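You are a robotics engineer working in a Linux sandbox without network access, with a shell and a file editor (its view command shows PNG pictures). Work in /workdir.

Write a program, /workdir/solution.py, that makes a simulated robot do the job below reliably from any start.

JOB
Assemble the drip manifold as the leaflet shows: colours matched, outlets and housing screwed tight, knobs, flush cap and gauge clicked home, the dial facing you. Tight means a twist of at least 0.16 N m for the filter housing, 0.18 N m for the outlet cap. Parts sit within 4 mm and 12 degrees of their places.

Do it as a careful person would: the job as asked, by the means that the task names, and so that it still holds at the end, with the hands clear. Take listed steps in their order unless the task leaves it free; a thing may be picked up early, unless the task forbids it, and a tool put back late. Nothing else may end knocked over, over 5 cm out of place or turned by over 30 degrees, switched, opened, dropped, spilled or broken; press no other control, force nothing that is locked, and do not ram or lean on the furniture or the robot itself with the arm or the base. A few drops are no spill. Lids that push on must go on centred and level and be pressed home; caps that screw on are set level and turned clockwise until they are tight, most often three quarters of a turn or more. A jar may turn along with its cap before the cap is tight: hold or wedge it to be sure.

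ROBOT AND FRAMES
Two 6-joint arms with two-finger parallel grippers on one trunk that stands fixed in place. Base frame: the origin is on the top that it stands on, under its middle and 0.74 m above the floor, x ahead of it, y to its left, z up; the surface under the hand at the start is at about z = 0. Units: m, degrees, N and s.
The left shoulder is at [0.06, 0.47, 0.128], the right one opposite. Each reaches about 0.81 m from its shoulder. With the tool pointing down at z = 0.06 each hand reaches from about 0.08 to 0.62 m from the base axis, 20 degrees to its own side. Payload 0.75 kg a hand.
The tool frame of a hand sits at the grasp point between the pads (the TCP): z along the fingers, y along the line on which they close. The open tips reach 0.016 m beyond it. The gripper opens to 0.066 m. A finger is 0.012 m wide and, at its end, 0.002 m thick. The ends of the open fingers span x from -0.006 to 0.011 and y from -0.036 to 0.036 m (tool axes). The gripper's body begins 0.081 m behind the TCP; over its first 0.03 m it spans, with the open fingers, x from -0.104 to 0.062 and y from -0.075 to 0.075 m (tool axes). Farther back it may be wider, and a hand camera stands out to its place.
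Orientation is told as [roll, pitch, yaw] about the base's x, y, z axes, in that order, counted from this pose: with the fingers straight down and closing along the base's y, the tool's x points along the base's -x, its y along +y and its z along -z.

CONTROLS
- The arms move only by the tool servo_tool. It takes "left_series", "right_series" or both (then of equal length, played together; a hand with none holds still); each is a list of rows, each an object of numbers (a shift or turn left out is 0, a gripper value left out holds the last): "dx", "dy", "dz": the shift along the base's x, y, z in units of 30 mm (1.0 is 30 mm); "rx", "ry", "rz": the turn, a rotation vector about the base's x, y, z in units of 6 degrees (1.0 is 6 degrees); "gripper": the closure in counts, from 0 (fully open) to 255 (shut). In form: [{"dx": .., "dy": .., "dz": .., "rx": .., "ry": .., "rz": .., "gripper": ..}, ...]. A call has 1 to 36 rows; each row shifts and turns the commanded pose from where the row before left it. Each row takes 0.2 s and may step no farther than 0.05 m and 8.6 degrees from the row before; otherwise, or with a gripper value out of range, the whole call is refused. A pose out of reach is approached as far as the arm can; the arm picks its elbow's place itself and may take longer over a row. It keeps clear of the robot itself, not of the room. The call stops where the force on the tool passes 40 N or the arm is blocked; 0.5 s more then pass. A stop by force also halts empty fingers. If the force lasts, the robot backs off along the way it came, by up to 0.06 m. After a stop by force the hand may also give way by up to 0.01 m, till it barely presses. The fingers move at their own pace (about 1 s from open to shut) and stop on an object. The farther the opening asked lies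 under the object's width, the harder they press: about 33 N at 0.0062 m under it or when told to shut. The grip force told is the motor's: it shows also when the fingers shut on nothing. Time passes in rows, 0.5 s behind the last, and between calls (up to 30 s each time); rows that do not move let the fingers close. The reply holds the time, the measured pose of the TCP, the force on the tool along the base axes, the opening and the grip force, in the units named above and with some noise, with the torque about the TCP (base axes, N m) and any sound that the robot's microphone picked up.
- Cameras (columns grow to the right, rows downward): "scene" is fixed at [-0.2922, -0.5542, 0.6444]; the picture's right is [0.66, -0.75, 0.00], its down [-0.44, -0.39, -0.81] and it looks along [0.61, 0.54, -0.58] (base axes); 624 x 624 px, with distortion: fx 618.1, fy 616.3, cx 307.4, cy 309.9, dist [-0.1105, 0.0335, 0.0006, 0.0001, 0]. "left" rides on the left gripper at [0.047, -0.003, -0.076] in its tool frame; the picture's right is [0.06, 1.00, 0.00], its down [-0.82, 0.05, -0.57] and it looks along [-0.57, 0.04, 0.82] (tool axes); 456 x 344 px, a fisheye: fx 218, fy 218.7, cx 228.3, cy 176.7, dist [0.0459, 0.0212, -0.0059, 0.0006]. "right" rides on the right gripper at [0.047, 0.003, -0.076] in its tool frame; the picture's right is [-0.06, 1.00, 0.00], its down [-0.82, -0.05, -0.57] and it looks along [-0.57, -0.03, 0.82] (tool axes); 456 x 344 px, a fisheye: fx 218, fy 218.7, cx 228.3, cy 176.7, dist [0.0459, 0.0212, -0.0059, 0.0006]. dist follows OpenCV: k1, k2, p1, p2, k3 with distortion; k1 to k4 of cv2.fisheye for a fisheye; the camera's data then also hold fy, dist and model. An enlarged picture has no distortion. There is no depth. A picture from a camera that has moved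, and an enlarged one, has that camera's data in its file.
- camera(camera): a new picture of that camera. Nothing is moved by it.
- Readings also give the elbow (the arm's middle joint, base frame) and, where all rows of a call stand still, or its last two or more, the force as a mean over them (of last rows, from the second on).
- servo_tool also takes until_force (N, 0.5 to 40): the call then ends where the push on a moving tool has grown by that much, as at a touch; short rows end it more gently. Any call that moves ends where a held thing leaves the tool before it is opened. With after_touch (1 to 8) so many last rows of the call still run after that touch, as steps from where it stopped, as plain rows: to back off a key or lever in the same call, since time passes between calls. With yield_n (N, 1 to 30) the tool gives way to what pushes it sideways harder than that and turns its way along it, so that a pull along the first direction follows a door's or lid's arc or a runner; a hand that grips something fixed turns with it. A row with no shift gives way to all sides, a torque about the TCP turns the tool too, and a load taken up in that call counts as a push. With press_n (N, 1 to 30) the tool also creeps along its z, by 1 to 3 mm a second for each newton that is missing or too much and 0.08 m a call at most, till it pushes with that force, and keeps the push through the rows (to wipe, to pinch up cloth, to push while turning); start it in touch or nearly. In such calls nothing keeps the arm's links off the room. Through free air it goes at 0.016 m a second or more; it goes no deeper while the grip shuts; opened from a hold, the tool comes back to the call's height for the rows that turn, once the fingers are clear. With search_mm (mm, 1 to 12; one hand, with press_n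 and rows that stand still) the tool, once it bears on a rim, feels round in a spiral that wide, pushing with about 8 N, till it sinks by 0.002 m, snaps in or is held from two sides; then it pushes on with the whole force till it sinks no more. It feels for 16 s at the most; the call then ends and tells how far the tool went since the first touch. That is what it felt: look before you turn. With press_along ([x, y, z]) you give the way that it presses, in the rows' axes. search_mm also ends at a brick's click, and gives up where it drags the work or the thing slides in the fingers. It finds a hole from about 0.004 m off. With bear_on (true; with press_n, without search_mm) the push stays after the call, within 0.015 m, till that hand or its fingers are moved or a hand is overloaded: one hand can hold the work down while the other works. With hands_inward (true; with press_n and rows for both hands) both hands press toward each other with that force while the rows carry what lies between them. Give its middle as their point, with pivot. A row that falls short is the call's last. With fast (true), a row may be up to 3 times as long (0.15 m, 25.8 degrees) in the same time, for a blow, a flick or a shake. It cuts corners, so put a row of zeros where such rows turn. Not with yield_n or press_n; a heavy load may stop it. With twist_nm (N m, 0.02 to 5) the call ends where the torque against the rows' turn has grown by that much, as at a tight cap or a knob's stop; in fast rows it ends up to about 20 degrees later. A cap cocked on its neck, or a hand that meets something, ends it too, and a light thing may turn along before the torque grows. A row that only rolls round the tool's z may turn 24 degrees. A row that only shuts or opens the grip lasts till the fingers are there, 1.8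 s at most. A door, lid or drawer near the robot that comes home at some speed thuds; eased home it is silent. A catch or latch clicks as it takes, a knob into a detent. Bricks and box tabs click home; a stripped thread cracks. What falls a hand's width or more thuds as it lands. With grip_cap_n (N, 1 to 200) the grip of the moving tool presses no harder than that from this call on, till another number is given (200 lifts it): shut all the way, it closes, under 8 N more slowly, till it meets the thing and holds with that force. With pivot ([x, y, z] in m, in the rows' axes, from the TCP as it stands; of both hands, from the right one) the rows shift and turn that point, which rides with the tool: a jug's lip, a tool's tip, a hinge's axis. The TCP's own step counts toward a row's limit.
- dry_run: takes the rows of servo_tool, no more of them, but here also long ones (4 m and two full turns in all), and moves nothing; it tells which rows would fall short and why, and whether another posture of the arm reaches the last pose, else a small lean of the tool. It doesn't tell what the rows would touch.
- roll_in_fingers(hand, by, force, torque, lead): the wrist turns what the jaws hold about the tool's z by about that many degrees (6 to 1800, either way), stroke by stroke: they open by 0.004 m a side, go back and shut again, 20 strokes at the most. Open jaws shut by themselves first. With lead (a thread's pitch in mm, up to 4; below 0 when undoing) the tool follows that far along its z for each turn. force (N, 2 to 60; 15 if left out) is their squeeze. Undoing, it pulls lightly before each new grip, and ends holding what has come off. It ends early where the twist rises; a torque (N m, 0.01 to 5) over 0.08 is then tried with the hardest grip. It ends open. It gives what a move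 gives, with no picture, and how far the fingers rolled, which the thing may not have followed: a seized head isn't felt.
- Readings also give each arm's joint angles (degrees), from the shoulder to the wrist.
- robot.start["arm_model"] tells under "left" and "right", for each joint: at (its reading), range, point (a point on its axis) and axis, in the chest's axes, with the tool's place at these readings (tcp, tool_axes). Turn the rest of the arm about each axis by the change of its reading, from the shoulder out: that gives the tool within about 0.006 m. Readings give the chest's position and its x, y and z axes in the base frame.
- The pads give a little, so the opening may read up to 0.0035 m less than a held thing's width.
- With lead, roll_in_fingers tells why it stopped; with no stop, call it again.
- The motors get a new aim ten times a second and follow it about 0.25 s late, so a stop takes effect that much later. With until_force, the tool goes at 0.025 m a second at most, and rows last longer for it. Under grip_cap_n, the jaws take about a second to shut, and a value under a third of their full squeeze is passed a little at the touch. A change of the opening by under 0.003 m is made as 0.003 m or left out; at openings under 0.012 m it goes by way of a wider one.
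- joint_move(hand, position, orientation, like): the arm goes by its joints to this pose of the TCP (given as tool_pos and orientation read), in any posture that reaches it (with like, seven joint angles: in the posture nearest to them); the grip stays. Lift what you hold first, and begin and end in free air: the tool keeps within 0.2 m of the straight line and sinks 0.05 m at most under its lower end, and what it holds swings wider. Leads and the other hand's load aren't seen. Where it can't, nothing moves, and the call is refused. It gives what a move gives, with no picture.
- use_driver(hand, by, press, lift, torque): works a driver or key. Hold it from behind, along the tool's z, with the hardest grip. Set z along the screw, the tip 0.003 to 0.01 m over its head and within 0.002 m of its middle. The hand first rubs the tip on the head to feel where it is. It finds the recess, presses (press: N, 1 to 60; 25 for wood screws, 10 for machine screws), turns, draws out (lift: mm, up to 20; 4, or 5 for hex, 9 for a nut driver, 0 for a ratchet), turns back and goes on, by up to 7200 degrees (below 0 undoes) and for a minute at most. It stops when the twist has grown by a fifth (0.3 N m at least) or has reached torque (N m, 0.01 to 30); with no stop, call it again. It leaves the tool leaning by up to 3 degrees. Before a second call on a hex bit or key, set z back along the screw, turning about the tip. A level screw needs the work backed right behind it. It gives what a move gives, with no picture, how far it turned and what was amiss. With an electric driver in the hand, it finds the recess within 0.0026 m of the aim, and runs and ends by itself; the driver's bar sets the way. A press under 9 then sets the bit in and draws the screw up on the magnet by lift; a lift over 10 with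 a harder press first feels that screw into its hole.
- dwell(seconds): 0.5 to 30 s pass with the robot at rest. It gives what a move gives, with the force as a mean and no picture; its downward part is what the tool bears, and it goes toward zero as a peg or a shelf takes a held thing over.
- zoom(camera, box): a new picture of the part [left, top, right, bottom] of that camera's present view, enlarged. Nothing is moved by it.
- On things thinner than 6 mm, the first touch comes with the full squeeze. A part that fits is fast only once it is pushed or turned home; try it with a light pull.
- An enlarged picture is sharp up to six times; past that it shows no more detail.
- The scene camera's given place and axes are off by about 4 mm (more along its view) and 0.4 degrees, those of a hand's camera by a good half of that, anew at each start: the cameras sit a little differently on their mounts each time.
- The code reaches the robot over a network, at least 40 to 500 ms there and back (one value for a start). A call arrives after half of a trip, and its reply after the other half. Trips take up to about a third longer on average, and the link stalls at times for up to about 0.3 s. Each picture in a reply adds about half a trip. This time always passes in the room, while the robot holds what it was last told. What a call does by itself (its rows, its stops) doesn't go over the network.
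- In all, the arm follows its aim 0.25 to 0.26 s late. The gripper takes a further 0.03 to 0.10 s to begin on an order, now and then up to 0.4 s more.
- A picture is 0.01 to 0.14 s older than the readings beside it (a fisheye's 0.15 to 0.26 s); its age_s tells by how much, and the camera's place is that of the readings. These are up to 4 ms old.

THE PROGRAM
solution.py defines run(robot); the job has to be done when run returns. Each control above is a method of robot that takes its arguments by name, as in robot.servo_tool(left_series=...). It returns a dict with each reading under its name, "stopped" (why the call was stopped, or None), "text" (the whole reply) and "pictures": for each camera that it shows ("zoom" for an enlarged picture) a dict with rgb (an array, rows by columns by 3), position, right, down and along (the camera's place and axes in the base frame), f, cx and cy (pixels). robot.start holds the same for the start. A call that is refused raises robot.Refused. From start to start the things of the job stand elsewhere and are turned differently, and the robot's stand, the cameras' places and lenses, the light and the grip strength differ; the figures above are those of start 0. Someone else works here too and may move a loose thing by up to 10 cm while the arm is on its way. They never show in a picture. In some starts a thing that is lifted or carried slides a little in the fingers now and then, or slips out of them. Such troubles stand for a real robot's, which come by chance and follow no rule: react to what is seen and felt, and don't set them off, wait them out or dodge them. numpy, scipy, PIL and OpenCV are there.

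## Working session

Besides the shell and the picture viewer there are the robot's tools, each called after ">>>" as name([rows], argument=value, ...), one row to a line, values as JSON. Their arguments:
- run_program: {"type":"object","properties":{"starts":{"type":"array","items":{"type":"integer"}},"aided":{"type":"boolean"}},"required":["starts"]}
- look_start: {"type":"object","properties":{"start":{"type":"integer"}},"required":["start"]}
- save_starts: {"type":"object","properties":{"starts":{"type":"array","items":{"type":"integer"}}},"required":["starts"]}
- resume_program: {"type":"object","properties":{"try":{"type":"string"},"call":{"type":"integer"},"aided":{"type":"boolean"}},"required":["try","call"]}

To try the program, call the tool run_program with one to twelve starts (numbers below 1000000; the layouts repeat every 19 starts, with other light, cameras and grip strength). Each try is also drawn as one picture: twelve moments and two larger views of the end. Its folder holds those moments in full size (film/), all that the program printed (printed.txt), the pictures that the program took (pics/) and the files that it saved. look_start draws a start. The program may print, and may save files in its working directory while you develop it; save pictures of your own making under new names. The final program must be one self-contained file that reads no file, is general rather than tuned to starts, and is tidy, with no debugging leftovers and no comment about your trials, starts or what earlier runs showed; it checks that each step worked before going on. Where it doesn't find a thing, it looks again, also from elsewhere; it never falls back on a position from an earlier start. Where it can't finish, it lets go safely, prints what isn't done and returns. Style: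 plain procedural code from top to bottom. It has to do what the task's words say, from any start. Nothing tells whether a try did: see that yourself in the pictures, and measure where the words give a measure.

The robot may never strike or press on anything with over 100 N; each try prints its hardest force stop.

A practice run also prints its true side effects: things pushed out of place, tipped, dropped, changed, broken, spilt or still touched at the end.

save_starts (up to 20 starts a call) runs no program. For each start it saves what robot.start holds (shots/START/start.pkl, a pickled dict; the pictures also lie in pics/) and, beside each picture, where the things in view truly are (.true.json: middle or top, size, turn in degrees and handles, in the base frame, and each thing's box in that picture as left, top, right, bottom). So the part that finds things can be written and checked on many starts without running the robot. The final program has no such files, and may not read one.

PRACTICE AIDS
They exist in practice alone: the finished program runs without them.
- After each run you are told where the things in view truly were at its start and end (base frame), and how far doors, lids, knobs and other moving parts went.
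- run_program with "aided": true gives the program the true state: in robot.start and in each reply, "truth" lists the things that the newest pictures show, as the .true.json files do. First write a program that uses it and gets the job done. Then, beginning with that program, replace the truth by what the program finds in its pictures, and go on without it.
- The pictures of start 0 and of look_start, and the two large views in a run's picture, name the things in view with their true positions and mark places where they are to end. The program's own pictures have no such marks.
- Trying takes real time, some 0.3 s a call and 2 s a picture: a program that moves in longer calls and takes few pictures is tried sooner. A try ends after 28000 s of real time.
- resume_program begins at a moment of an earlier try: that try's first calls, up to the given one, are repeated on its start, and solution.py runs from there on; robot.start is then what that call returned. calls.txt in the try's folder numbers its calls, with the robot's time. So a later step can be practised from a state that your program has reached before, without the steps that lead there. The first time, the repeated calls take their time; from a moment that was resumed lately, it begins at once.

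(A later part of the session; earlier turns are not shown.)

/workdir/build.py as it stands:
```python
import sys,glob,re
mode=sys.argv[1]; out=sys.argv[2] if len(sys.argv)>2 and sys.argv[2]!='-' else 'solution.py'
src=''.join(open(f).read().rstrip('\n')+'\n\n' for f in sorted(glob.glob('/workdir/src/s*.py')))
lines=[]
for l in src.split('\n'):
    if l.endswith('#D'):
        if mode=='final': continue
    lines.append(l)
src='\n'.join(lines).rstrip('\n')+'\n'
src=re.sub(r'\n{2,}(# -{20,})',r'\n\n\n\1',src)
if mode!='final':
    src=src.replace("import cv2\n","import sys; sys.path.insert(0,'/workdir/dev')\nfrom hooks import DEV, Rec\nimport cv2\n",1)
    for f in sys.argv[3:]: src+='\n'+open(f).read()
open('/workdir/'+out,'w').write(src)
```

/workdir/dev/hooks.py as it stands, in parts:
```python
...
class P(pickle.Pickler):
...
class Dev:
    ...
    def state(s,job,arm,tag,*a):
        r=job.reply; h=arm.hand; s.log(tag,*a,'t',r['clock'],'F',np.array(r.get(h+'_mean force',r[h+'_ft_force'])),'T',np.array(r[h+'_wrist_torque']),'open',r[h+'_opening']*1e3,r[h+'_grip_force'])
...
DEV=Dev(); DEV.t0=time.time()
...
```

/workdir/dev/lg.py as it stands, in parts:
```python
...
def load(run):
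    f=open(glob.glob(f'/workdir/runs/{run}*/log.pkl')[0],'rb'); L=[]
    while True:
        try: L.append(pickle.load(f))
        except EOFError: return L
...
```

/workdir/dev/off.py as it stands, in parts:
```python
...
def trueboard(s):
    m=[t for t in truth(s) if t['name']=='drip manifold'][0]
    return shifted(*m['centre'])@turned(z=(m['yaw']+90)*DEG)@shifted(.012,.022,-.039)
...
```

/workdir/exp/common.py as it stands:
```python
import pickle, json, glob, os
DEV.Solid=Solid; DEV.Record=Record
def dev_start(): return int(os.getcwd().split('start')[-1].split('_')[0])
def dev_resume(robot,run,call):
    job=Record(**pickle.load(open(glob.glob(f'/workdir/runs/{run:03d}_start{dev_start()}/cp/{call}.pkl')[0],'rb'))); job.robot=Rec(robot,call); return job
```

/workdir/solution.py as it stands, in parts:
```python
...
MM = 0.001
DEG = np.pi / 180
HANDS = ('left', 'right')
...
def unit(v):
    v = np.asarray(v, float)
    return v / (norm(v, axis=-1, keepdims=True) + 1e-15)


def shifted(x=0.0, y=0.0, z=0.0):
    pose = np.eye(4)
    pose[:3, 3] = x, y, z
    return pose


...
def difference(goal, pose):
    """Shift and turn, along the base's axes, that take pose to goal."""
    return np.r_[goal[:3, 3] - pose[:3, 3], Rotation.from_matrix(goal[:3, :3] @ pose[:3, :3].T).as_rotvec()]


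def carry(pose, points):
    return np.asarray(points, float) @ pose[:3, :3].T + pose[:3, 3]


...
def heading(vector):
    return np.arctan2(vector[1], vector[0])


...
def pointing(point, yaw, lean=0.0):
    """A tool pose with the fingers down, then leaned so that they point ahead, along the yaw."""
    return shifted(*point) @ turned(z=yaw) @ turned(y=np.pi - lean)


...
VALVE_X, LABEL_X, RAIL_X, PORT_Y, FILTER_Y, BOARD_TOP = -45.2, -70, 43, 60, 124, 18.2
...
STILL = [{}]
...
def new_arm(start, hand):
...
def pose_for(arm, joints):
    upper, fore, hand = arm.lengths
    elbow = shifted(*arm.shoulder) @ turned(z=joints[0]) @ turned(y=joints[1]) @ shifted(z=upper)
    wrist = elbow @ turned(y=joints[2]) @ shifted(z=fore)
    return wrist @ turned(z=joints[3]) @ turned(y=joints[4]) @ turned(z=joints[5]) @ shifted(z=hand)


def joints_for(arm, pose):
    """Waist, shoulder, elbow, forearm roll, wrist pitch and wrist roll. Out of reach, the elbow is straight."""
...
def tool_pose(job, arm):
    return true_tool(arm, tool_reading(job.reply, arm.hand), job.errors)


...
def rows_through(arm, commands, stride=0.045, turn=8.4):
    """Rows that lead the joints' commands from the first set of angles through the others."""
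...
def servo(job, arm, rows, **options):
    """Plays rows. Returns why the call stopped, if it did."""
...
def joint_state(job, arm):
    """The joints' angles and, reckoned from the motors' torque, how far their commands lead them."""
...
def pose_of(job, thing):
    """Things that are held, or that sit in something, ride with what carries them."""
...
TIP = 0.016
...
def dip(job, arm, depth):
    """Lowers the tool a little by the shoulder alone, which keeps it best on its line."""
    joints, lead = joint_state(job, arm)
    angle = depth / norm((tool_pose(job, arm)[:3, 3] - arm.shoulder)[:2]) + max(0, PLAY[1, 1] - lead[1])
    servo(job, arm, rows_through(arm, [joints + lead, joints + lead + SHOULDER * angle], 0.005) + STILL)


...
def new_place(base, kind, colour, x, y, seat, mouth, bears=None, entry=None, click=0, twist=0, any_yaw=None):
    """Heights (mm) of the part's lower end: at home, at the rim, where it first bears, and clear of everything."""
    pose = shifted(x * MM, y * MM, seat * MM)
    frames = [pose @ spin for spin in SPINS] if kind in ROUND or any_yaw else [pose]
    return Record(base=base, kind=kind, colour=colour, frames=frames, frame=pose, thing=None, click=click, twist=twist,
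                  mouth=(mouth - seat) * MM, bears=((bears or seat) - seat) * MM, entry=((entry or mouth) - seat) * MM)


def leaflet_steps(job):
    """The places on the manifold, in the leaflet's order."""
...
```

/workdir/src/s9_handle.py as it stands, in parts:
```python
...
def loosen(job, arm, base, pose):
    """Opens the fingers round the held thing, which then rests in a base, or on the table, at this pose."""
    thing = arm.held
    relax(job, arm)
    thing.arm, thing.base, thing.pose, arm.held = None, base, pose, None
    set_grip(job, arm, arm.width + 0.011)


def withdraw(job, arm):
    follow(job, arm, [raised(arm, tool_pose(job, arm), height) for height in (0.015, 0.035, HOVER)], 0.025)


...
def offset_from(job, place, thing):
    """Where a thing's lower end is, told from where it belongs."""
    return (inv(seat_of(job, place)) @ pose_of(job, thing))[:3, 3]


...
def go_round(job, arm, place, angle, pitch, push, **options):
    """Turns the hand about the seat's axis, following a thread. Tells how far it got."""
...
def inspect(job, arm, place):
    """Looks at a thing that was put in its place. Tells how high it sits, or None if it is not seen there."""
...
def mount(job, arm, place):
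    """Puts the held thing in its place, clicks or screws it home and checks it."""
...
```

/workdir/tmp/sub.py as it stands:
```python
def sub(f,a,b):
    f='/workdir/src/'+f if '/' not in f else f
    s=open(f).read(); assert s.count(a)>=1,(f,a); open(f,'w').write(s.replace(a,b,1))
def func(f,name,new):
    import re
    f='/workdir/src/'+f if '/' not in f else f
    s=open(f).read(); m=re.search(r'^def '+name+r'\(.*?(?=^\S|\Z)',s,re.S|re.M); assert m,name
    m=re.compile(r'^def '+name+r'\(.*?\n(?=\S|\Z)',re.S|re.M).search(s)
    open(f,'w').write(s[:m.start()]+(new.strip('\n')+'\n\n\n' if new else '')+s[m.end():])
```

View /workdir/runs/028_start2/film.png

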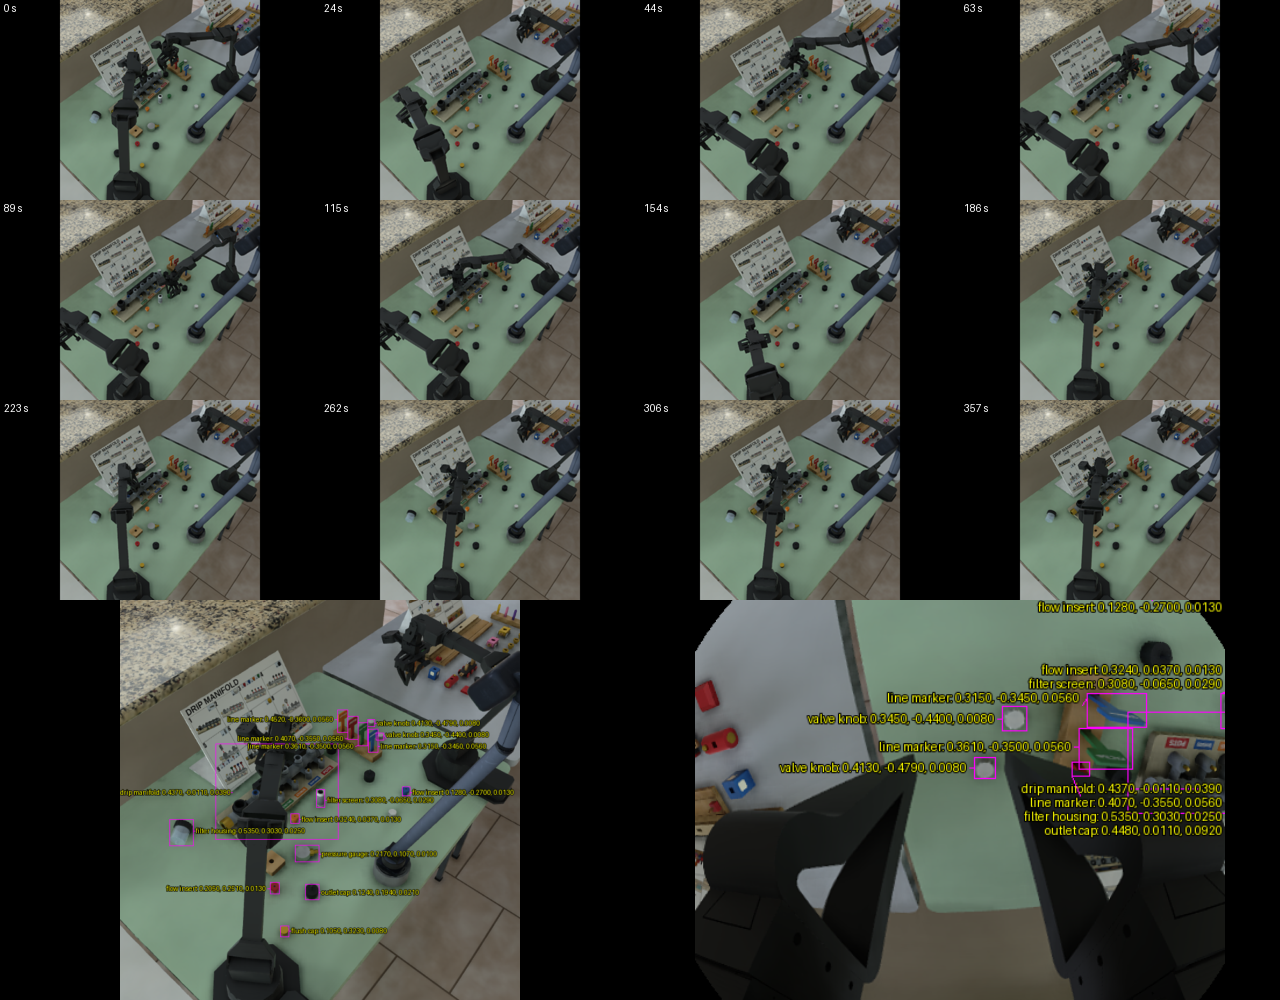

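```bash
cd /workdir && cat > tmp/ed.py <<'EOF'
import sys; sys.path.insert(0,'/workdir/tmp')
from sub import *
func('s9_handle.py','sink','''
def scribble(job, arm, size):
    """Rubs the held thing to and fro with the wrist while the waist sweeps it slowly from side to side."""
    joints, lead = joint_state(job, arm)
    ends = np.array([(pose_for(arm, joints + step) @ arm.held.pose)[:2, 3] for step in np.eye(7, 6, -1) * 1e-6])
    slopes, outward = (ends[1:] - ends[0]).T / 1e-6, ends[0] - arm.shoulder[:2]
    rub = np.r_[0, 0, 0, np.linalg.pinv(slopes[:, 3:5]) @ unit(outward), 0] * (size + 0.002)
    sweep = np.eye(6)[0] * (size + 0.0015) / norm(outward)
    offsets = [rub * np.sin(row * np.pi / 2) + sweep * np.interp(row, (0, 8, 24, 32), (0, 1, -1, 0)) for row in range(33)]
    servo(job, arm, rows_through(arm, [joints + lead + offset for offset in offsets]) + STILL)


def sink(job, arm, place):
    """Lowers the held thing till it bears where it should. If it catches on a rim, feels lightly for the way in."""
    def height():
        return offset_from(job, place, arm.held)[2]

    aim, size = height(), 0
    while size < 0.005:
        if height() - aim < 0.003 + size / 2:
            dip(job, arm, 0.004)
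            aim = min(aim, height() + 0.004) - 0.004
            DEV.state(job, arm, 'dip', offset_from(job, place, arm.held) / MM, 'aim', aim / MM)  #D
        else:
            size += 0.00125
            scribble(job, arm, size)
            DEV.state(job, arm, 'scribbled', offset_from(job, place, arm.held) / MM, 'size', size / MM)  #D
        if height() < place.bears + 0.002:
            return True
    return False
''')
EOF
python tmp/ed.py
cat > exp/e11.py <<'EOF'
def run(robot):
    s=dev_start(); t=robot.start['clock']; print(s,t)
    call={0:{101:53,243:115,273:133},2:{0:53},7:{0:52}}[s]; call=call[min(call,key=lambda k:abs(k-t))]
    job=dev_resume(robot,28,call); P=leaflet_steps(job); arm=[a for a in job.arms if a.held][0]; thing=arm.held
    if call==115:
        place=P[10]; place.thing=thing; z0=tool_pose(job,arm)
        for i in range(30):
            go_round(job,arm,place,4*DEG,0,0.0)
            servo(job,arm,STILL*2)
            DEV.state(job,arm,'more',difference(tool_pose(job,arm),z0)[5]/DEG,job.heard)
            if 'crack' in job.heard: break
        loosen(job,arm,place.base,place.frame); withdraw(job,arm); inspect(job,arm,place); return
    if s==7:
        stand=[x for x in job.things if x.kind=='stand'][0]; place=new_place(stand,'gauge',None,0,0,5,18,any_yaw=True)
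    else: place=P[{(0,53):6,(0,133):0,(2,53):4}[s,call]]
    place.frame=min(place.frames,key=lambda f:norm(difference(pose_of(job,place.base)@f,pose_of(job,thing))[3:]))
    mount(job,arm,place)
EOF
python build.py dev solution.py exp/common.py exp/e11.py; grep -n "" runs/028_start0/calls.txt | sed -n '53,55p;114,117p;132,135p' | cut -c1-120
```

```text
53:53 100.7 s camera
54:54 103.6 s servo_tool
55:55 103.9 s zoom
114:114 237.2 s servo_tool
115:115 243.7 s servo_tool
116:116 244.7 s servo_tool
117:117 245.8 s servo_tool
132:132 273.4 s servo_tool
133:133 273.6 s camera
134:134 276.8 s servo_tool
135:135 277.0 s zoom
```

>>> resume_program(try="028_start0", call=115)

```text
start 0: the program crashed; ended at 286 s after 36 calls; force stops 0; side effects: drip outlet4 is still touched; picture: runs/029_start0/film.png
truly, at the start (base frame, m): drip manifold middle [0.393, -0.001, 0.039], turned -90.0 degrees; filter screen middle [0.238, 0.164, 0.029], turned 63.0 degrees; flow insert middle [0.109, -0.04, 0.013], turned -79.0 degrees; line marker middle [0.321, -0.298, 0.056], turned -89.0 degrees; flow insert middle [0.256, 0.053, 0.013], turned 61.0 degrees; line marker middle [0.413, -0.297, 0.056], turned -89.0 degrees; flow insert middle [0.17, -0.149, 0.013], turned 24.0 degrees; line marker middle [0.275, -0.299, 0.056], turned -89.0 degrees; flow insert middle [0.155, 0.226, 0.013], turned -161.0 degrees; line marker middle [0.367, -0.298, 0.056], turned -89.0 degrees; filter housing middle [0.459, 0.347, 0.025], turned -21.0 degrees; pressure gauge middle [0.264, 0.279, 0.01], turned -160.0 degrees; outlet cap middle [0.267, 0.444, 0.021], turned -105.0 degrees; valve knob middle [0.214, 0.109, 0.008], turned -3.0 degrees; outlet cap middle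 [0.357, 0.376, 0.021], turned -61.0 degrees; valve knob middle [0.3, -0.387, 0.008], turned 165.0 degrees
truly, at the end (base frame, m): drip manifold middle [0.394, -0.002, 0.039], turned -90.0 degrees; filter screen middle [0.238, 0.164, 0.029], turned 63.0 degrees; flow insert middle [0.109, -0.04, 0.013], turned -79.0 degrees; line marker middle [0.321, -0.298, 0.056], turned -89.0 degrees; flow insert middle [0.256, 0.053, 0.013], turned 61.0 degrees; line marker middle [0.413, -0.297, 0.056], turned -89.0 degrees; line marker middle [0.275, -0.299, 0.056], turned -89.0 degrees; flow insert middle [0.155, 0.226, 0.013], turned -161.0 degrees; line marker middle [0.367, -0.298, 0.056], turned -89.0 degrees; filter housing middle [0.459, 0.347, 0.025], turned -21.0 degrees; pressure gauge middle [0.264, 0.279, 0.01], turned -160.0 degrees; outlet cap middle [0.267, 0.444, 0.021], turned -105.0 degrees; valve knob middle [0.214, 0.109, 0.008], turned -3.0 degrees; outlet cap middle [0.357, 0.376, 0.021], turned -61.0 degrees; valve knob middle [0.3, -0.387, 0.008], turned 165.0 degrees; outlet cap middle [0.164, -0.029, 0.021], turned -35.0 degrees
0 243.7
Traceback (most recent call last):
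  File "solution.py", line 1699, in run
    servo(job,arm,STILL*2)
    ~~~~~^^^^^^^^^^^^^^^^^
  File "solution.py", line 546, in servo
    raise Trouble('the %s left the fingers' % arm.held.kind)
<run_path>.Trouble: the cap left the fingers
```

>>> resume_program(try="028_start2", call=53)

```text
start 2: the program ran to its end; ended at 137 s after 20 calls; force stops 0; side effects: none; picture: runs/030_start2/film.png
truly, at the start (base frame, m): drip manifold middle [0.434, -0.014, 0.039], turned -90.0 degrees; filter screen middle [0.308, -0.065, 0.029], turned -157.0 degrees; flow insert middle [0.287, -0.129, 0.013], turned -168.0 degrees; line marker middle [0.361, -0.35, 0.056], turned -96.0 degrees; flow insert middle [0.324, 0.037, 0.013], turned 118.0 degrees; line marker middle [0.452, -0.36, 0.056], turned -96.0 degrees; flow insert middle [0.128, -0.27, 0.013], turned 140.0 degrees; line marker middle [0.315, -0.345, 0.056], turned -96.0 degrees; flow insert middle [0.205, 0.251, 0.013], turned 134.0 degrees; line marker middle [0.407, -0.355, 0.056], turned -96.0 degrees; filter housing middle [0.509, 0.29, 0.025], turned 113.0 degrees; flush cap middle [0.105, 0.323, 0.008], turned -23.0 degrees; pressure gauge middle [0.217, 0.107, 0.01], turned 139.0 degrees; outlet cap middle [0.248, 0.358, 0.021], turned 163.0 degrees; valve knob middle [0.413, -0.479, 0.008], turned 91.0 degrees; outlet cap middle [0.124, 0.194, 0.021], turned -140.0 degrees
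truly, at the end (base frame, m): drip manifold middle [0.433, -0.015, 0.039], turned -90.0 degrees; filter screen middle [0.308, -0.065, 0.029], turned -157.0 degrees; flow insert middle [0.444, 0.007, 0.075], turned 176.0 degrees; line marker middle [0.361, -0.35, 0.056], turned -96.0 degrees; flow insert middle [0.324, 0.037, 0.013], turned 118.0 degrees; line marker middle [0.452, -0.36, 0.056], turned -96.0 degrees; flow insert middle [0.128, -0.27, 0.013], turned 140.0 degrees; line marker middle [0.315, -0.345, 0.056], turned -96.0 degrees; flow insert middle [0.205, 0.251, 0.013], turned 134.0 degrees; line marker middle [0.407, -0.355, 0.056], turned -96.0 degrees; filter housing middle [0.509, 0.29, 0.025], turned 113.0 degrees; flush cap middle [0.105, 0.323, 0.008], turned -23.0 degrees; pressure gauge middle [0.217, 0.107, 0.01], turned 139.0 degrees; outlet cap middle [0.248, 0.358, 0.021], turned 163.0 degrees; valve knob middle [0.413, -0.479, 0.008], turned 91.0 degrees; outlet cap middle [0.124, 0.194, 0.021], turned -140.0 degrees
2 96.2
```

>>> resume_program(try="028_start7", call=52)

```text
start 7: the program ran to its end; ended at 233 s after 43 calls; force stops 0; side effects: none; picture: runs/031_start7/film.png
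truly, at the start (base frame, m): drip manifold middle [0.434, -0.014, 0.039], turned -90.0 degrees; filter screen middle [0.433, 0.259, 0.029], turned 43.0 degrees; flow insert middle [0.189, -0.095, 0.013], turned -48.0 degrees; line marker middle [0.434, -0.386, 0.056], turned -101.0 degrees; flow insert middle [0.104, 0.31, 0.013], turned 169.0 degrees; line marker middle [0.524, -0.404, 0.056], turned -101.0 degrees; flow insert middle [0.402, -0.305, 0.013], turned -126.0 degrees; line marker middle [0.389, -0.378, 0.056], turned -101.0 degrees; flow insert middle [0.153, 0.027, 0.013], turned 80.0 degrees; line marker middle [0.479, -0.395, 0.056], turned -101.0 degrees; filter housing middle [0.248, 0.334, 0.025], turned -75.0 degrees; flush cap middle [0.449, 0.447, 0.008], turned 74.0 degrees; pressure gauge middle [0.259, 0.108, 0.01], turned -169.0 degrees; outlet cap middle [0.117, 0.131, 0.021], turned -99.0 degrees; valve knob middle [0.501, -0.297, 0.008], turned -11.0 degrees; outlet cap middle [0.118, -0.122, 0.021], turned -155.0 degrees
truly, at the end (base frame, m): drip manifold middle [0.434, -0.014, 0.039], turned -90.0 degrees; filter screen middle [0.433, 0.259, 0.029], turned 43.0 degrees; flow insert middle [0.189, -0.095, 0.013], turned -48.0 degrees; line marker middle [0.434, -0.386, 0.056], turned -101.0 degrees; flow insert middle [0.104, 0.31, 0.013], turned 169.0 degrees; line marker middle [0.524, -0.404, 0.056], turned -101.0 degrees; flow insert middle [0.402, -0.305, 0.013], turned -126.0 degrees; line marker middle [0.389, -0.378, 0.056], turned -101.0 degrees; flow insert middle [0.153, 0.027, 0.013], turned 80.0 degrees; line marker middle [0.479, -0.395, 0.056], turned -101.0 degrees; filter housing middle [0.248, 0.334,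 0.025], turned -75.0 degrees; flush cap middle [0.449, 0.447, 0.008], turned 74.0 degrees; pressure gauge middle [0.263, 0.195, 0.039], turned 85.0 degrees; outlet cap middle [0.117, 0.131, 0.021], turned -99.0 degrees; valve knob middle [0.501, -0.297, 0.008], turned -11.0 degrees; outlet cap middle [0.118, -0.122, 0.021], turned -155.0 degrees
7 100.9
```

```bash
cd /workdir && for d in $(ls -d runs/029* runs/03*); do echo == $d; grep -v "^#[0-9]* board" $d/dev.txt | cut -c1-200; cat $d/printed.txt; done
```

```text
== runs/029_start0
#117 more -0.90  t 246.10 F [3.77 4.1  1.86] T [ 0.04 -0.13  0.37] open 33.80 33.00
#119 more -4.20  t 248.50 F [ 9.82 10.8   5.01] T [-0.4   0.37  0.5 ] open 33.80 33.20
#121 more -7.50  t 250.80 F [-0.77 -1.09 -3.29] T [ 0.3  -0.41  0.55] open 33.90 33.00
#123 more -10.80  t 253.10 F [8.23 9.22 2.92] T [-0.25  0.17  0.59] open 34.00 32.70
#125 more -14.20  t 255.30 F [-0.95 -0.25 -4.88] T [ 0.31 -0.31  0.54] open 34.30 32.90
#127 more -17.81  t 257.70 F [10.37 11.94  4.54] T [-0.42  0.34  0.49] open 34.70 33.10
#129 more -21.71  t 260.10 F [-0.63 -0.19 -5.01] T [ 0.4  -0.14  0.43] open 34.70 33.10
#131 more -25.61  t 262.40 F [ 4.87  6.68 -0.28] T [-0.14  0.07  0.28] open 34.30 32.70
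#133 more -29.52  t 264.80 F [-1.09 -0.88 -3.6 ] T [ 0.06 -0.01  0.29] open 33.80 32.70
#135 more -32.22  t 267.10 F [-8.46 -8.   -5.82] T [ 0.28 -0.48  0.44] open 33.40 33.00
#137 more -36.03  t 269.40 F [-0.97  0.29  0.26] T [-0.24  0.1   0.38] open 33.40 33.20
#139 more -40.44  t 271.80 F [-10.03  -9.26  -4.52] T [ 0.4  -0.12  0.26] open 33.00 32.80
#141 more -45.14  t 274.00 F [-9.53 -7.21 -2.85] T [-0.03 -0.05 -0.06] open 31.90 33.30
#143 more -49.04  t 276.30 F [-15.33 -14.22  -3.12] T [ 0.36 -0.07  0.04] open 30.70 32.80
#145 more -51.65  t 278.60 F [-10.41  -9.74  -3.19] T [ 0.37 -0.2   0.32] open 30.40 33.40
#147 more -55.56  t 280.90 F [-8.93 -6.89 -0.13] T [ 0.23 -0.08  0.2 ] open 29.80 32.50
#149 more -59.17  t 283.30 F [-1.97  2.86  1.66] T [-0.25  0.12  0.19] open 22.60 33.00
#151    reply: stopped in row 1 (right hand): the held thing left the tool; the commanded pose is now the measured one | heard None
0 243.7
Traceback (most recent call last):
  File "solution.py", line 1699, in run
    servo(job,arm,STILL*2)
    ~~~~~^^^^^^^^^^^^^^^^^
  File "solution.py", line 546, in servo
    raise Trouble('the %s left the fingers' % arm.held.kind)
<run_path>.Trouble: the cap left the fingers
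== runs/030_start2
#55 CHECKPOINT over insert t 86 cpu 0
#57 in hand [-0.41 -0.13 -1.33 -0.28  1.26  0.44] match 0.70 49
#57 line up [ 1.22 -0.81  0.29]
#58 line up [0.69 1.73 4.74]
#59 line up [ 0.08 -1.62  3.21]
#61 in hand [-0.36 -0.15 -1.83 -0.07  1.9   0.38] match 0.70 50
#61 line up [-1.38  0.07  5.32]
#62 line up [ 0.27 -1.06  4.74]
#63 dip [-1.16  0.45 17.  ] aim 16.74 t 112.90 F [ -9.4 -12.6  -1.4] T [ 0.15 -0.03  0.  ] open 23.50 32.80
#64 dip [-1.08  0.47 14.69] aim 12.74 t 114.00 F [-11.2 -14.7  -0.9] T [ 0.24 -0.08  0.04] open 23.50 32.20
#65 dip [ 0.5   0.45 13.85] aim 8.74 t 115.20 F [-6.6 -8.6  0.8] T [ 0.25 -0.16  0.03] open 23.50 32.70
#66 scribbled [-0.96 -0.28  8.76] size 1.25 t 122.50 F [-12.8 -16.2  -4.6] T [ 0.36 -0.22  0.  ] open 23.50 33.10
#67 dip [-0.56 -0.32  6.88] aim 4.74 t 123.90 F [6.6 5.1 6.6] T [-0.15  0.15  0.04] open 23.50 33.70
#68 dip [-0.4  -0.29  5.18] aim 0.74 t 125.00 F [ -7.  -11.2   1.2] T [-0.06  0.1   0.04] open 23.50 32.60
#69 scribbled [-1.03 -0.1   2.  ] size 2.50 t 132.30 F [-1.3 -3.3  4.6] T [ 0.18 -0.02  0.01] open 23.30 32.60
#73 check 0.61 48 [-0.12 -0.22 -0.77  0.43 -0.37 -0.  ]
2 96.2
== runs/031_start7
#54 CHECKPOINT over gauge t 90 cpu 1
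#56 in hand [ 2.2  -0.3  -0.06 -0.01 -0.75 -0.41] match 0.75 87
#56 line up [-1.13 -1.52  6.41]
#57 line up [0.22 1.14 4.8 ]
#58 line up [-0.9  -0.82  3.56]
#60 in hand [ 2.22 -0.31 -0.14  0.   -0.92 -0.43] match 0.77 89
#60 line up [0.03 0.84 5.27]
#61 dip [ 0.03 -0.99 13.36] aim 13.36 t 116.00 F [-0.4  0.6  4.7] T [ 0.07 -0.15  0.05] open 42.70 32.70
#62 dip [-0.64 -0.91 13.08] aim 9.36 t 117.10 F [-0.5  2.2 10.8] T [-0.11  0.37 -0.1 ] open 42.70 32.70
#63 scribbled [-1.54 -1.02 13.15] size 1.25 t 124.40 F [-0.3  1.9 11.8] T [ 0.01 -0.01 -0.08] open 42.70 32.90
#64 scribbled [-1.27  0.41 12.99] size 2.50 t 131.70 F [-1.1 -5.2  9.3] T [ 0.   -0.02  0.15] open 42.70 32.90
#65 dip [-1.37  0.31 12.99] aim 5.36 t 132.80 F [-0.4  2.2 15.6] T [-0.07  0.21  0.  ] open 42.70 33.00
#66 scribbled [-1.86  0.34 12.42] size 3.75 t 140.10 F [-3.5 -6.1 13.7] T [ 0.1  -0.24  0.34] open 42.70 33.00
#67 scribbled [-0.74  1.82 11.98] size 5.00 t 147.50 F [-2.4 -2.6 13.9] T [-0.06  0.13  0.06] open 42.70 33.00
#71 in hand [ 1.03 -0.24 -0.53  0.28 -0.64 -0.87] match 0.74 81
#71 line up [-2.19 -5.01  5.72]
#72 line up [-0.16  0.48  5.45]
#73 dip [ 0.3  -1.5  14.25] aim 14.25 t 156.30 F [-0.8  5.1  3.5] T [-0.06  0.02 -0.16] open 42.70 33.10
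#74 dip [-0.55 -0.99 13.48] aim 10.25 t 157.40 F [-0.8  2.8  9.3] T [-0.05  0.39 -0.13] open 42.70 32.70
#75 scribbled [-1.03 -0.54 13.23] size 1.25 t 164.70 F [-1.8 -0.2  5.4] T [-0.04 -0.27  0.07] open 42.70 32.60
#76 dip [-1.11 -0.67 13.23] aim 6.25 t 165.80 F [-2.   8.9 12.3] T [-0.13  0.23 -0.25] open 42.70 33.10
#77 scribbled [-2.4  -0.22 13.08] size 2.50 t 173.10 F [-1.6 -0.7 13.1] T [-0.09  0.    0.04] open 42.70 32.90
#78 scribbled [-1.42  0.18 12.88] size 3.75 t 180.40 F [-2.7  5.3 13. ] T [-0.07  0.   -0.15] open 42.70 33.20
#79 scribbled [-1.09  2.31 12.26] size 5.00 t 187.70 F [-2.4 -3.3 11.7] T [-0.13  0.14 -0.04] open 42.70 33.00
#83 in hand [ 1.08 -0.15 -0.23  0.66 -6.08 -1.52] match 0.73 78
#83 line up [ 3.32 -7.25  4.77]
#84 line up [ 0.31 -0.75  5.07]
#85 dip [ 0.51 -2.38 12.96] aim 12.96 t 196.50 F [-1.4 -0.3  4.2] T [ 0.05 -0.03  0.06] open 42.70 33.20
#86 dip [-0.47 -2.05 12.49] aim 8.96 t 197.80 F [-2.   8.4 11.6] T [-0.18  0.28 -0.18] open 42.70 32.40
#87 scribbled [-2.52 -1.26 12.05] size 1.25 t 205.20 F [-1.5  1.4 11.4] T [ 0.    0.02 -0.09] open 42.70 32.80
#88 dip [-2.92 -1.22 11.97] aim 4.96 t 206.30 F [-0.8  4.6 17.2] T [-0.1   0.32 -0.14] open 42.70 33.10
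#89 scribbled [-3.36 -1.52 11.51] size 2.50 t 213.60 F [-0.3 -0.8 15.7] T [-0.02  0.2  -0.05] open 42.70 32.90
#90 scribbled [-2.05 -1.55 10.04] size 3.75 t 220.90 F [-0.1 -3.1 12.1] T [ 0.11 -0.2   0.3 ] open 42.70 32.60
#91 scribbled [ 1.92 -6.18  1.83] size 5.00 t 228.20 F [-0.9  0.1  2. ] T [0.02 0.08 0.1 ] open 42.70 33.10
#95 check 0.19 16 [ 0.25  0.16 -7.38 -1.09  1.47 -1.58]
7 100.9
```

```bash
cd /workdir && ls runs/031_start7/ov runs/031_start7/pics | head -30; cat tmp/mont.py; python tmp/mont.py tmp/a.png 3 456 runs/031_start7/ov/0056* runs/031_start7/ov/0060* runs/031_start7/ov/0071* runs/031_start7/ov/0095* runs/028_start3/ov/0085* runs/028_start3/ov/0078*
```

```text
runs/031_start7/ov:
0054_base.jpg
0056_hand_gauge.jpg
0060_hand_gauge.jpg
0071_hand_gauge.jpg
0083_hand_gauge.jpg
0095_check_gauge.jpg

runs/031_start7/pics:
068_left.json
068_left.png
070_left.json
070_left.png
073_zoom.json
073_zoom.png
078_zoom.json
078_zoom.png
093_zoom.json
093_zoom.png
109_zoom.json
109_zoom.png
123_zoom.json
123_zoom.png
import sys
from PIL import Image, ImageDraw
out=sys.argv[1]; cols=int(sys.argv[2]); w=int(sys.argv[3]); fs=sys.argv[4:]
ims=[Image.open(f).convert('RGB') for f in fs]
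ims=[i.resize((w,int(w*i.height/i.width)),Image.LANCZOS) for i in ims]
h=max(i.height for i in ims); rows=(len(ims)+cols-1)//cols
im=Image.new('RGB',(w*cols,h*rows))
for k,i in enumerate(ims):
    im.paste(i,((k%cols)*w,(k//cols)*h))
    ImageDraw.Draw(im).text(((k%cols)*w+3,(k//cols)*h+3),fs[k].split('/')[-1][:-4],fill=(255,255,0))
im.save(out)
```

View /workdir/tmp/a.png

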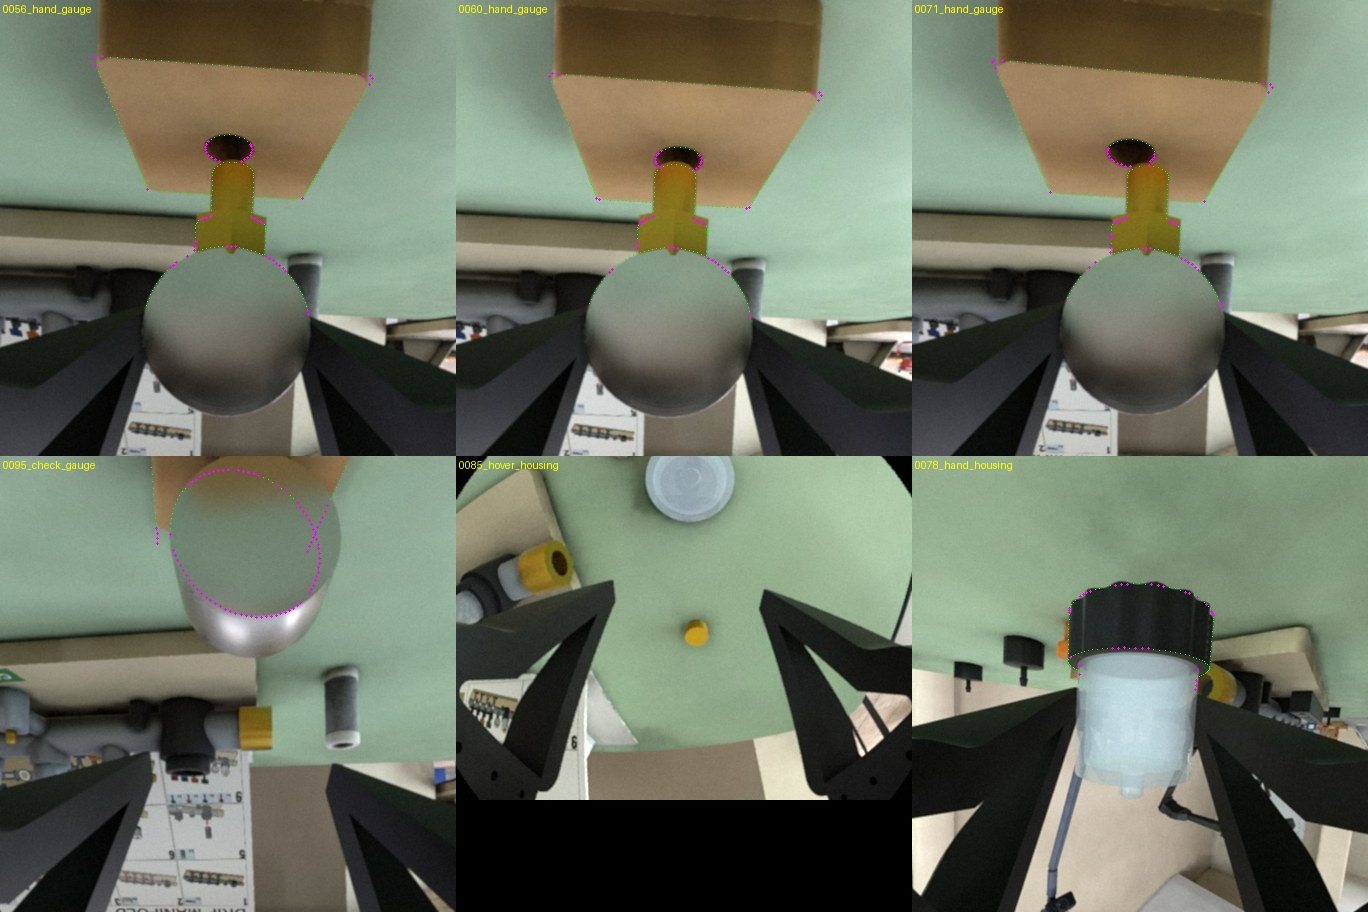

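```bash
cd /workdir && ls runs | head -8; ls runs/001*/pics runs/002*/pics 2>/dev/null | head -40; ls tmp | head -80
```

```text
002_start1
003_start8
004_start0
005_start0
006_start8
007_start8
008_start11
008_start15
runs/002_start1/pics:
000_left.json
000_left.png
000_right.json
000_right.png
000_scene.json
000_scene.png
a.png
b.png
ba2.pkl
c.png
cal.pkl
ed.py
fix.pkl
m0.png
m1.png
m2.png
m3.png
mont.py
o1
o2
sub.py
views1.pkl
```

```bash
cd /workdir && ls runs/003_start8/pics runs/004_start0/pics runs/005_start0/pics runs/001*/ 2>/dev/null | grep png | head -60; ls pics start0/pics
```

```text
000_left.png
000_right.png
000_scene.png
004_scene.png
005_zoom.png
006_zoom.png
007_zoom.png
008_zoom.png
009_zoom.png
010_zoom.png
011_zoom.png
012_zoom.png
013_zoom.png
014_zoom.png
015_zoom.png
016_zoom.png
017_zoom.png
000_left.png
000_right.png
000_scene.png
003_left.png
004_zoom.png
005_zoom.png
006_zoom.png
007_zoom.png
008_zoom.png
015_left.png
000_left.png
000_right.png
000_scene.png
pics:

start0/pics:
000_left.json
000_left.png
000_right.json
000_right.png
000_scene.json
000_scene.png
```

```bash
cd /workdir && python tmp/mont.py tmp/a.png 3 450 runs/004_start0/pics/00[4-8]_zoom.png runs/003_start8/pics/005_zoom.png
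```

```text
(no output)
```

View /workdir/tmp/a.png

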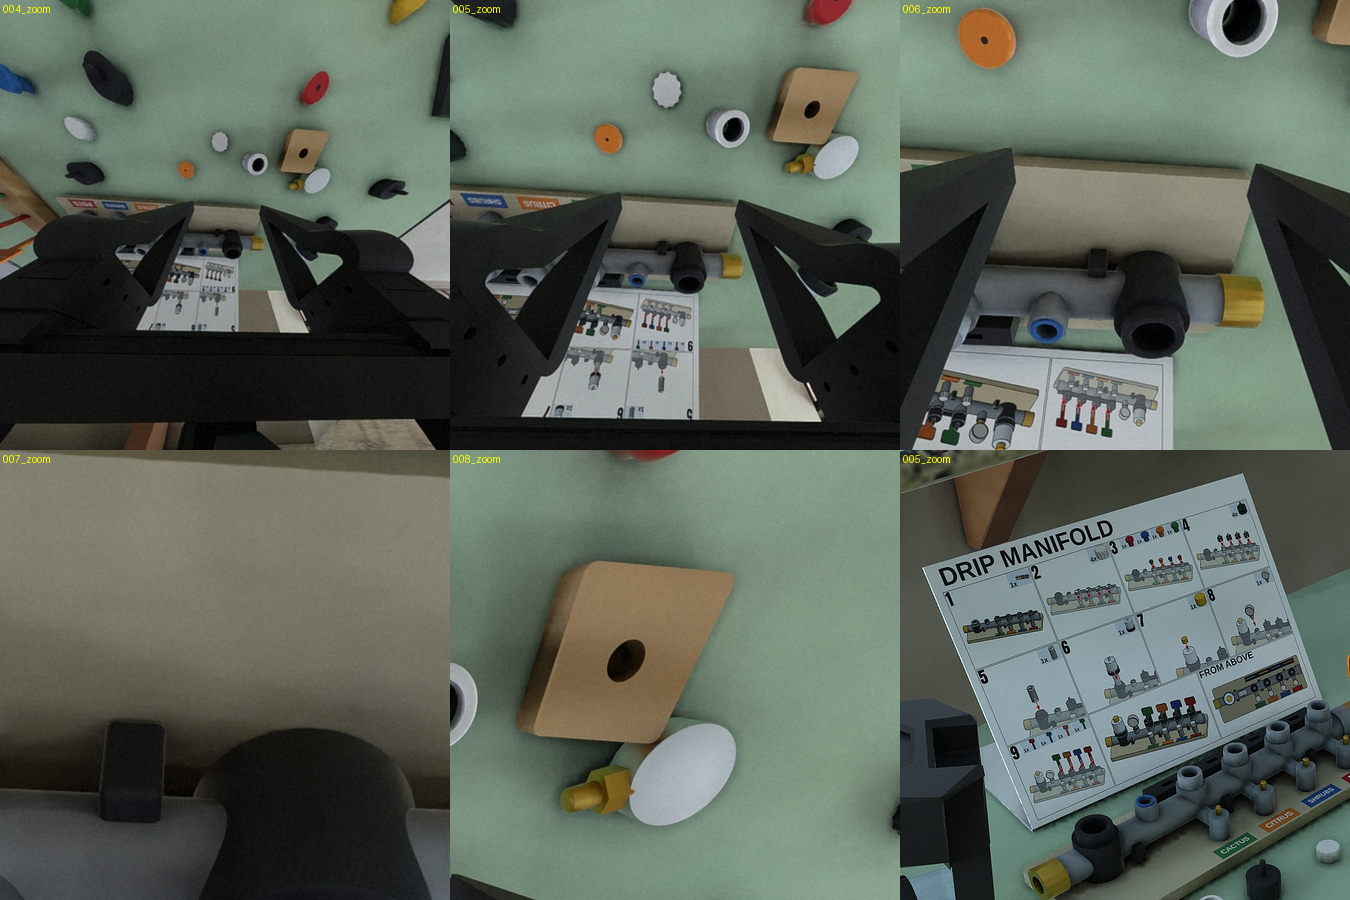

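```bash
cd /workdir && python build.py dev solution.py exp/common.py exp/e11.py && cat dev/t16.py && cat > dev/t17.py <<'EOF'
from off import *
print('lengths')
for s in range(19):
    st=pickle.load(open(f'/workdir/shots/{s}/start.pkl','rb')); arms=[new_arm(st,h) for h in HANDS]
    if s==0: print(arms[0].lengths, arms[0].shoulder)
    B=trueboard(s); out=[]
    for name,x,y,z in (('knob1',VALVE_X,0,52),('cap1',0,0,75),('cap2',0,-64,75),('cap3',0,-128,75),('hous',0,124,98),('gauge',0,60,96),('mk1',43,0,101),('mk2',43,-64,101)):
        p=carry(B,np.array([x,y,z])*MM); a=min(arms,key=lambda a:norm((a.shoulder-p)[:2]))
        el=[joints_for(a,pointing(p,heading(p-a.shoulder),l*DEG)@shifted(z=-TIP))[2]/DEG for l in (0,15,30)]
        out.append(f"{name}{a.hand[0]} {el[0]:.0f}/{el[1]:.0f}/{el[2]:.0f}")
    print(s,B[:2,3].round(3),round(heading(B[:,0])/DEG),' '.join(out))
EOF
python dev/t17.py
```

```text
from t14 import *
for s in map(int,sys.argv[1:]):
    V=list(views(s)); job=V[0][0]; job.board=Record(); job.things=[]
    job.fixtures=own_parts(job)+find_leaflet(job,[(a,p) for _,a,p in V]); rack=find_rack(job,[(a,p) for _,a,p in V]); job.things=[rack]+[new_thing('marker',c,shifted(x*MM,0,.005),rack) for x,c in zip((-69,-23,23,69),('blue','green','red','orange'))]
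    for _,arm,pic in V: scan(job,arm,pic)
    import solution; out=[]
    def co(job,plan,place=None):
        t=plan.thing; out.append('%s%s/%.0f/%.0f/%.0f'%(plan.arm.hand[0],'' if place and place.base is job.board else '*',angle_between((plan.start@plan.grasp)[:3,2],(0,0,-1))/DEG,plan.tilt/DEG,plan.cost))
        t.base=place.base if place else None; t.pose=inv(pose_of(job,t.base))@plan.end if place else plan.end
        if place: place.thing=t
    solution.carry_out=co; t0=time.time()
    for p in leaflet_steps(job):
        out.append('|'+p.kind[:3])
        try: fill(job,p)
        except Trouble as t: out.append('FAIL '+str(t))
    print(s,round(time.time()-t0),' '.join(out))
lengths
(np.float64(0.30587365038525305), np.float64(0.2999277579684815), np.float64(0.1997112665825341)) [0.06 0.47 0.13]
0 [0.41 0.02] 0 knob1l 46/68/85 cap1l 27/57/76 cap2r 38/63/81 cap3r 59/78/93 housl 66/83/98 gaugel 49/70/87 mk1l 0/41/65 mk2r 0/49/70
1 [ 0.42 -0.03] -3 knob1r 43/66/84 cap1r 22/54/74 cap2r 51/72/88 cap3r 68/85/100 housl 46/68/85 gaugel 17/52/73 mk1r 0/39/63 mk2r 32/59/78
2 [0.45 0.01] 0 knob1l 25/56/75 cap1l 0/41/65 cap2r 27/57/76 cap3r 51/72/88 housl 51/72/88 gaugel 29/57/77 mk1l 0/11/51 mk2r 0/40/64
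3 [0.43 0.03] -1 knob1l 45/67/85 cap1l 23/55/75 cap2r 21/54/74 cap3r 50/71/87 housl 62/80/95 gaugel 46/68/85 mk1l 0/38/63 mk2r 0/37/62
4 [0.45 0.01] 0 knob1l 26/56/75 cap1l 0/41/65 cap2r 27/57/76 cap3r 51/72/88 housl 52/72/88 gaugel 29/57/77 mk1l 0/12/51 mk2r 0/40/64
5 [0.43 0.08] 0 knob1l 58/77/93 cap1l 43/66/83 cap2l 0/47/69 cap3r 31/59/78 housl 70/87/101 gaugel 57/76/92 mk1l 14/51/72 mk2l 0/27/57
6 [0.4  0.06] 0 knob1l 61/79/94 cap1l 47/69/86 cap2r 21/54/74 cap3r 51/71/88 housl 75/91/105 gaugel 62/80/95 mk1l 26/56/75 mk2r 0/38/63
7 [0.45 0.01] 0 knob1l 26/56/75 cap1l 0/41/65 cap2r 27/57/76 cap3r 51/72/88 housl 52/72/88 gaugel 29/57/77 mk1l 0/12/51 mk2r 0/40/64
8 [0.38 0.06] 0 knob1l 65/82/97 cap1l 52/72/89 cap2r 28/57/76 cap3r 55/74/90 housl 79/94/108 gaugel 66/83/98 mk1l 35/60/79 mk2r 0/43/66
9 [0.45 0.01] 0 knob1l 26/56/75 cap1l 0/41/65 cap2r 27/57/76 cap3r 51/72/88 housl 52/72/88 gaugel 29/57/77 mk1l 0/12/51 mk2r 0/40/64
10 [0.45 0.01] 0 knob1l 26/56/75 cap1l 0/41/65 cap2r 27/57/76 cap3r 51/72/88 housl 52/72/88 gaugel 29/57/77 mk1l 0/12/51 mk2r 0/40/64
11 [0.38 0.01] 0 knob1l 50/71/87 cap1l 34/60/79 cap2r 50/71/87 cap3r 68/85/99 housl 70/86/101 gaugel 54/74/90 mk1l 0/47/69 mk2r 31/59/78
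12 [ 0.44 -0.06] 2 knob1r 50/71/88 cap1r 30/58/77 cap2r 52/73/89 cap3r 66/83/98 housl 29/58/77 gaugel 0/35/61 mk1r 0/41/65 mk2r 31/58/77
13 [0.45 0.01] 0 knob1l 26/56/75 cap1l 0/41/65 cap2r 27/57/76 cap3r 51/72/88 housl 52/72/88 gaugel 29/57/77 mk1l 0/12/51 mk2r 0/40/64
14 [0.45 0.01] -1 knob1l 23/55/74 cap1l 0/38/63 cap2r 25/56/75 cap3r 51/71/88 housl 49/70/87 gaugel 25/55/75 mk1l 0/0/49 mk2r 0/39/63
15 [0.45 0.06] 0 knob1l 48/70/87 cap1l 28/57/76 cap2r 0/40/64 cap3r 34/60/79 housl 63/81/96 gaugel 48/69/86 mk1l 0/40/64 mk2r 0/9/51
16 [0.45 0.01] 0 knob1l 25/56/75 cap1l 0/41/65 cap2r 27/57/76 cap3r 51/72/88 housl 51/72/88 gaugel 29/57/77 mk1l 0/12/51 mk2r 0/40/64
17 [0.45 0.02] 0 knob1l 33/60/78 cap1l 0/45/68 cap2r 19/53/73 cap3r 48/69/86 housl 55/74/90 gaugel 35/60/79 mk1l 0/23/55 mk2r 0/35/61
18 [0.44 0.07] 2 knob1l 53/73/89 cap1l 36/61/80 cap2l 0/41/65 cap3r 28/57/76 housl 68/84/99 gaugel 53/73/89 mk1l 0/46/69 mk2l 0/14/52
```

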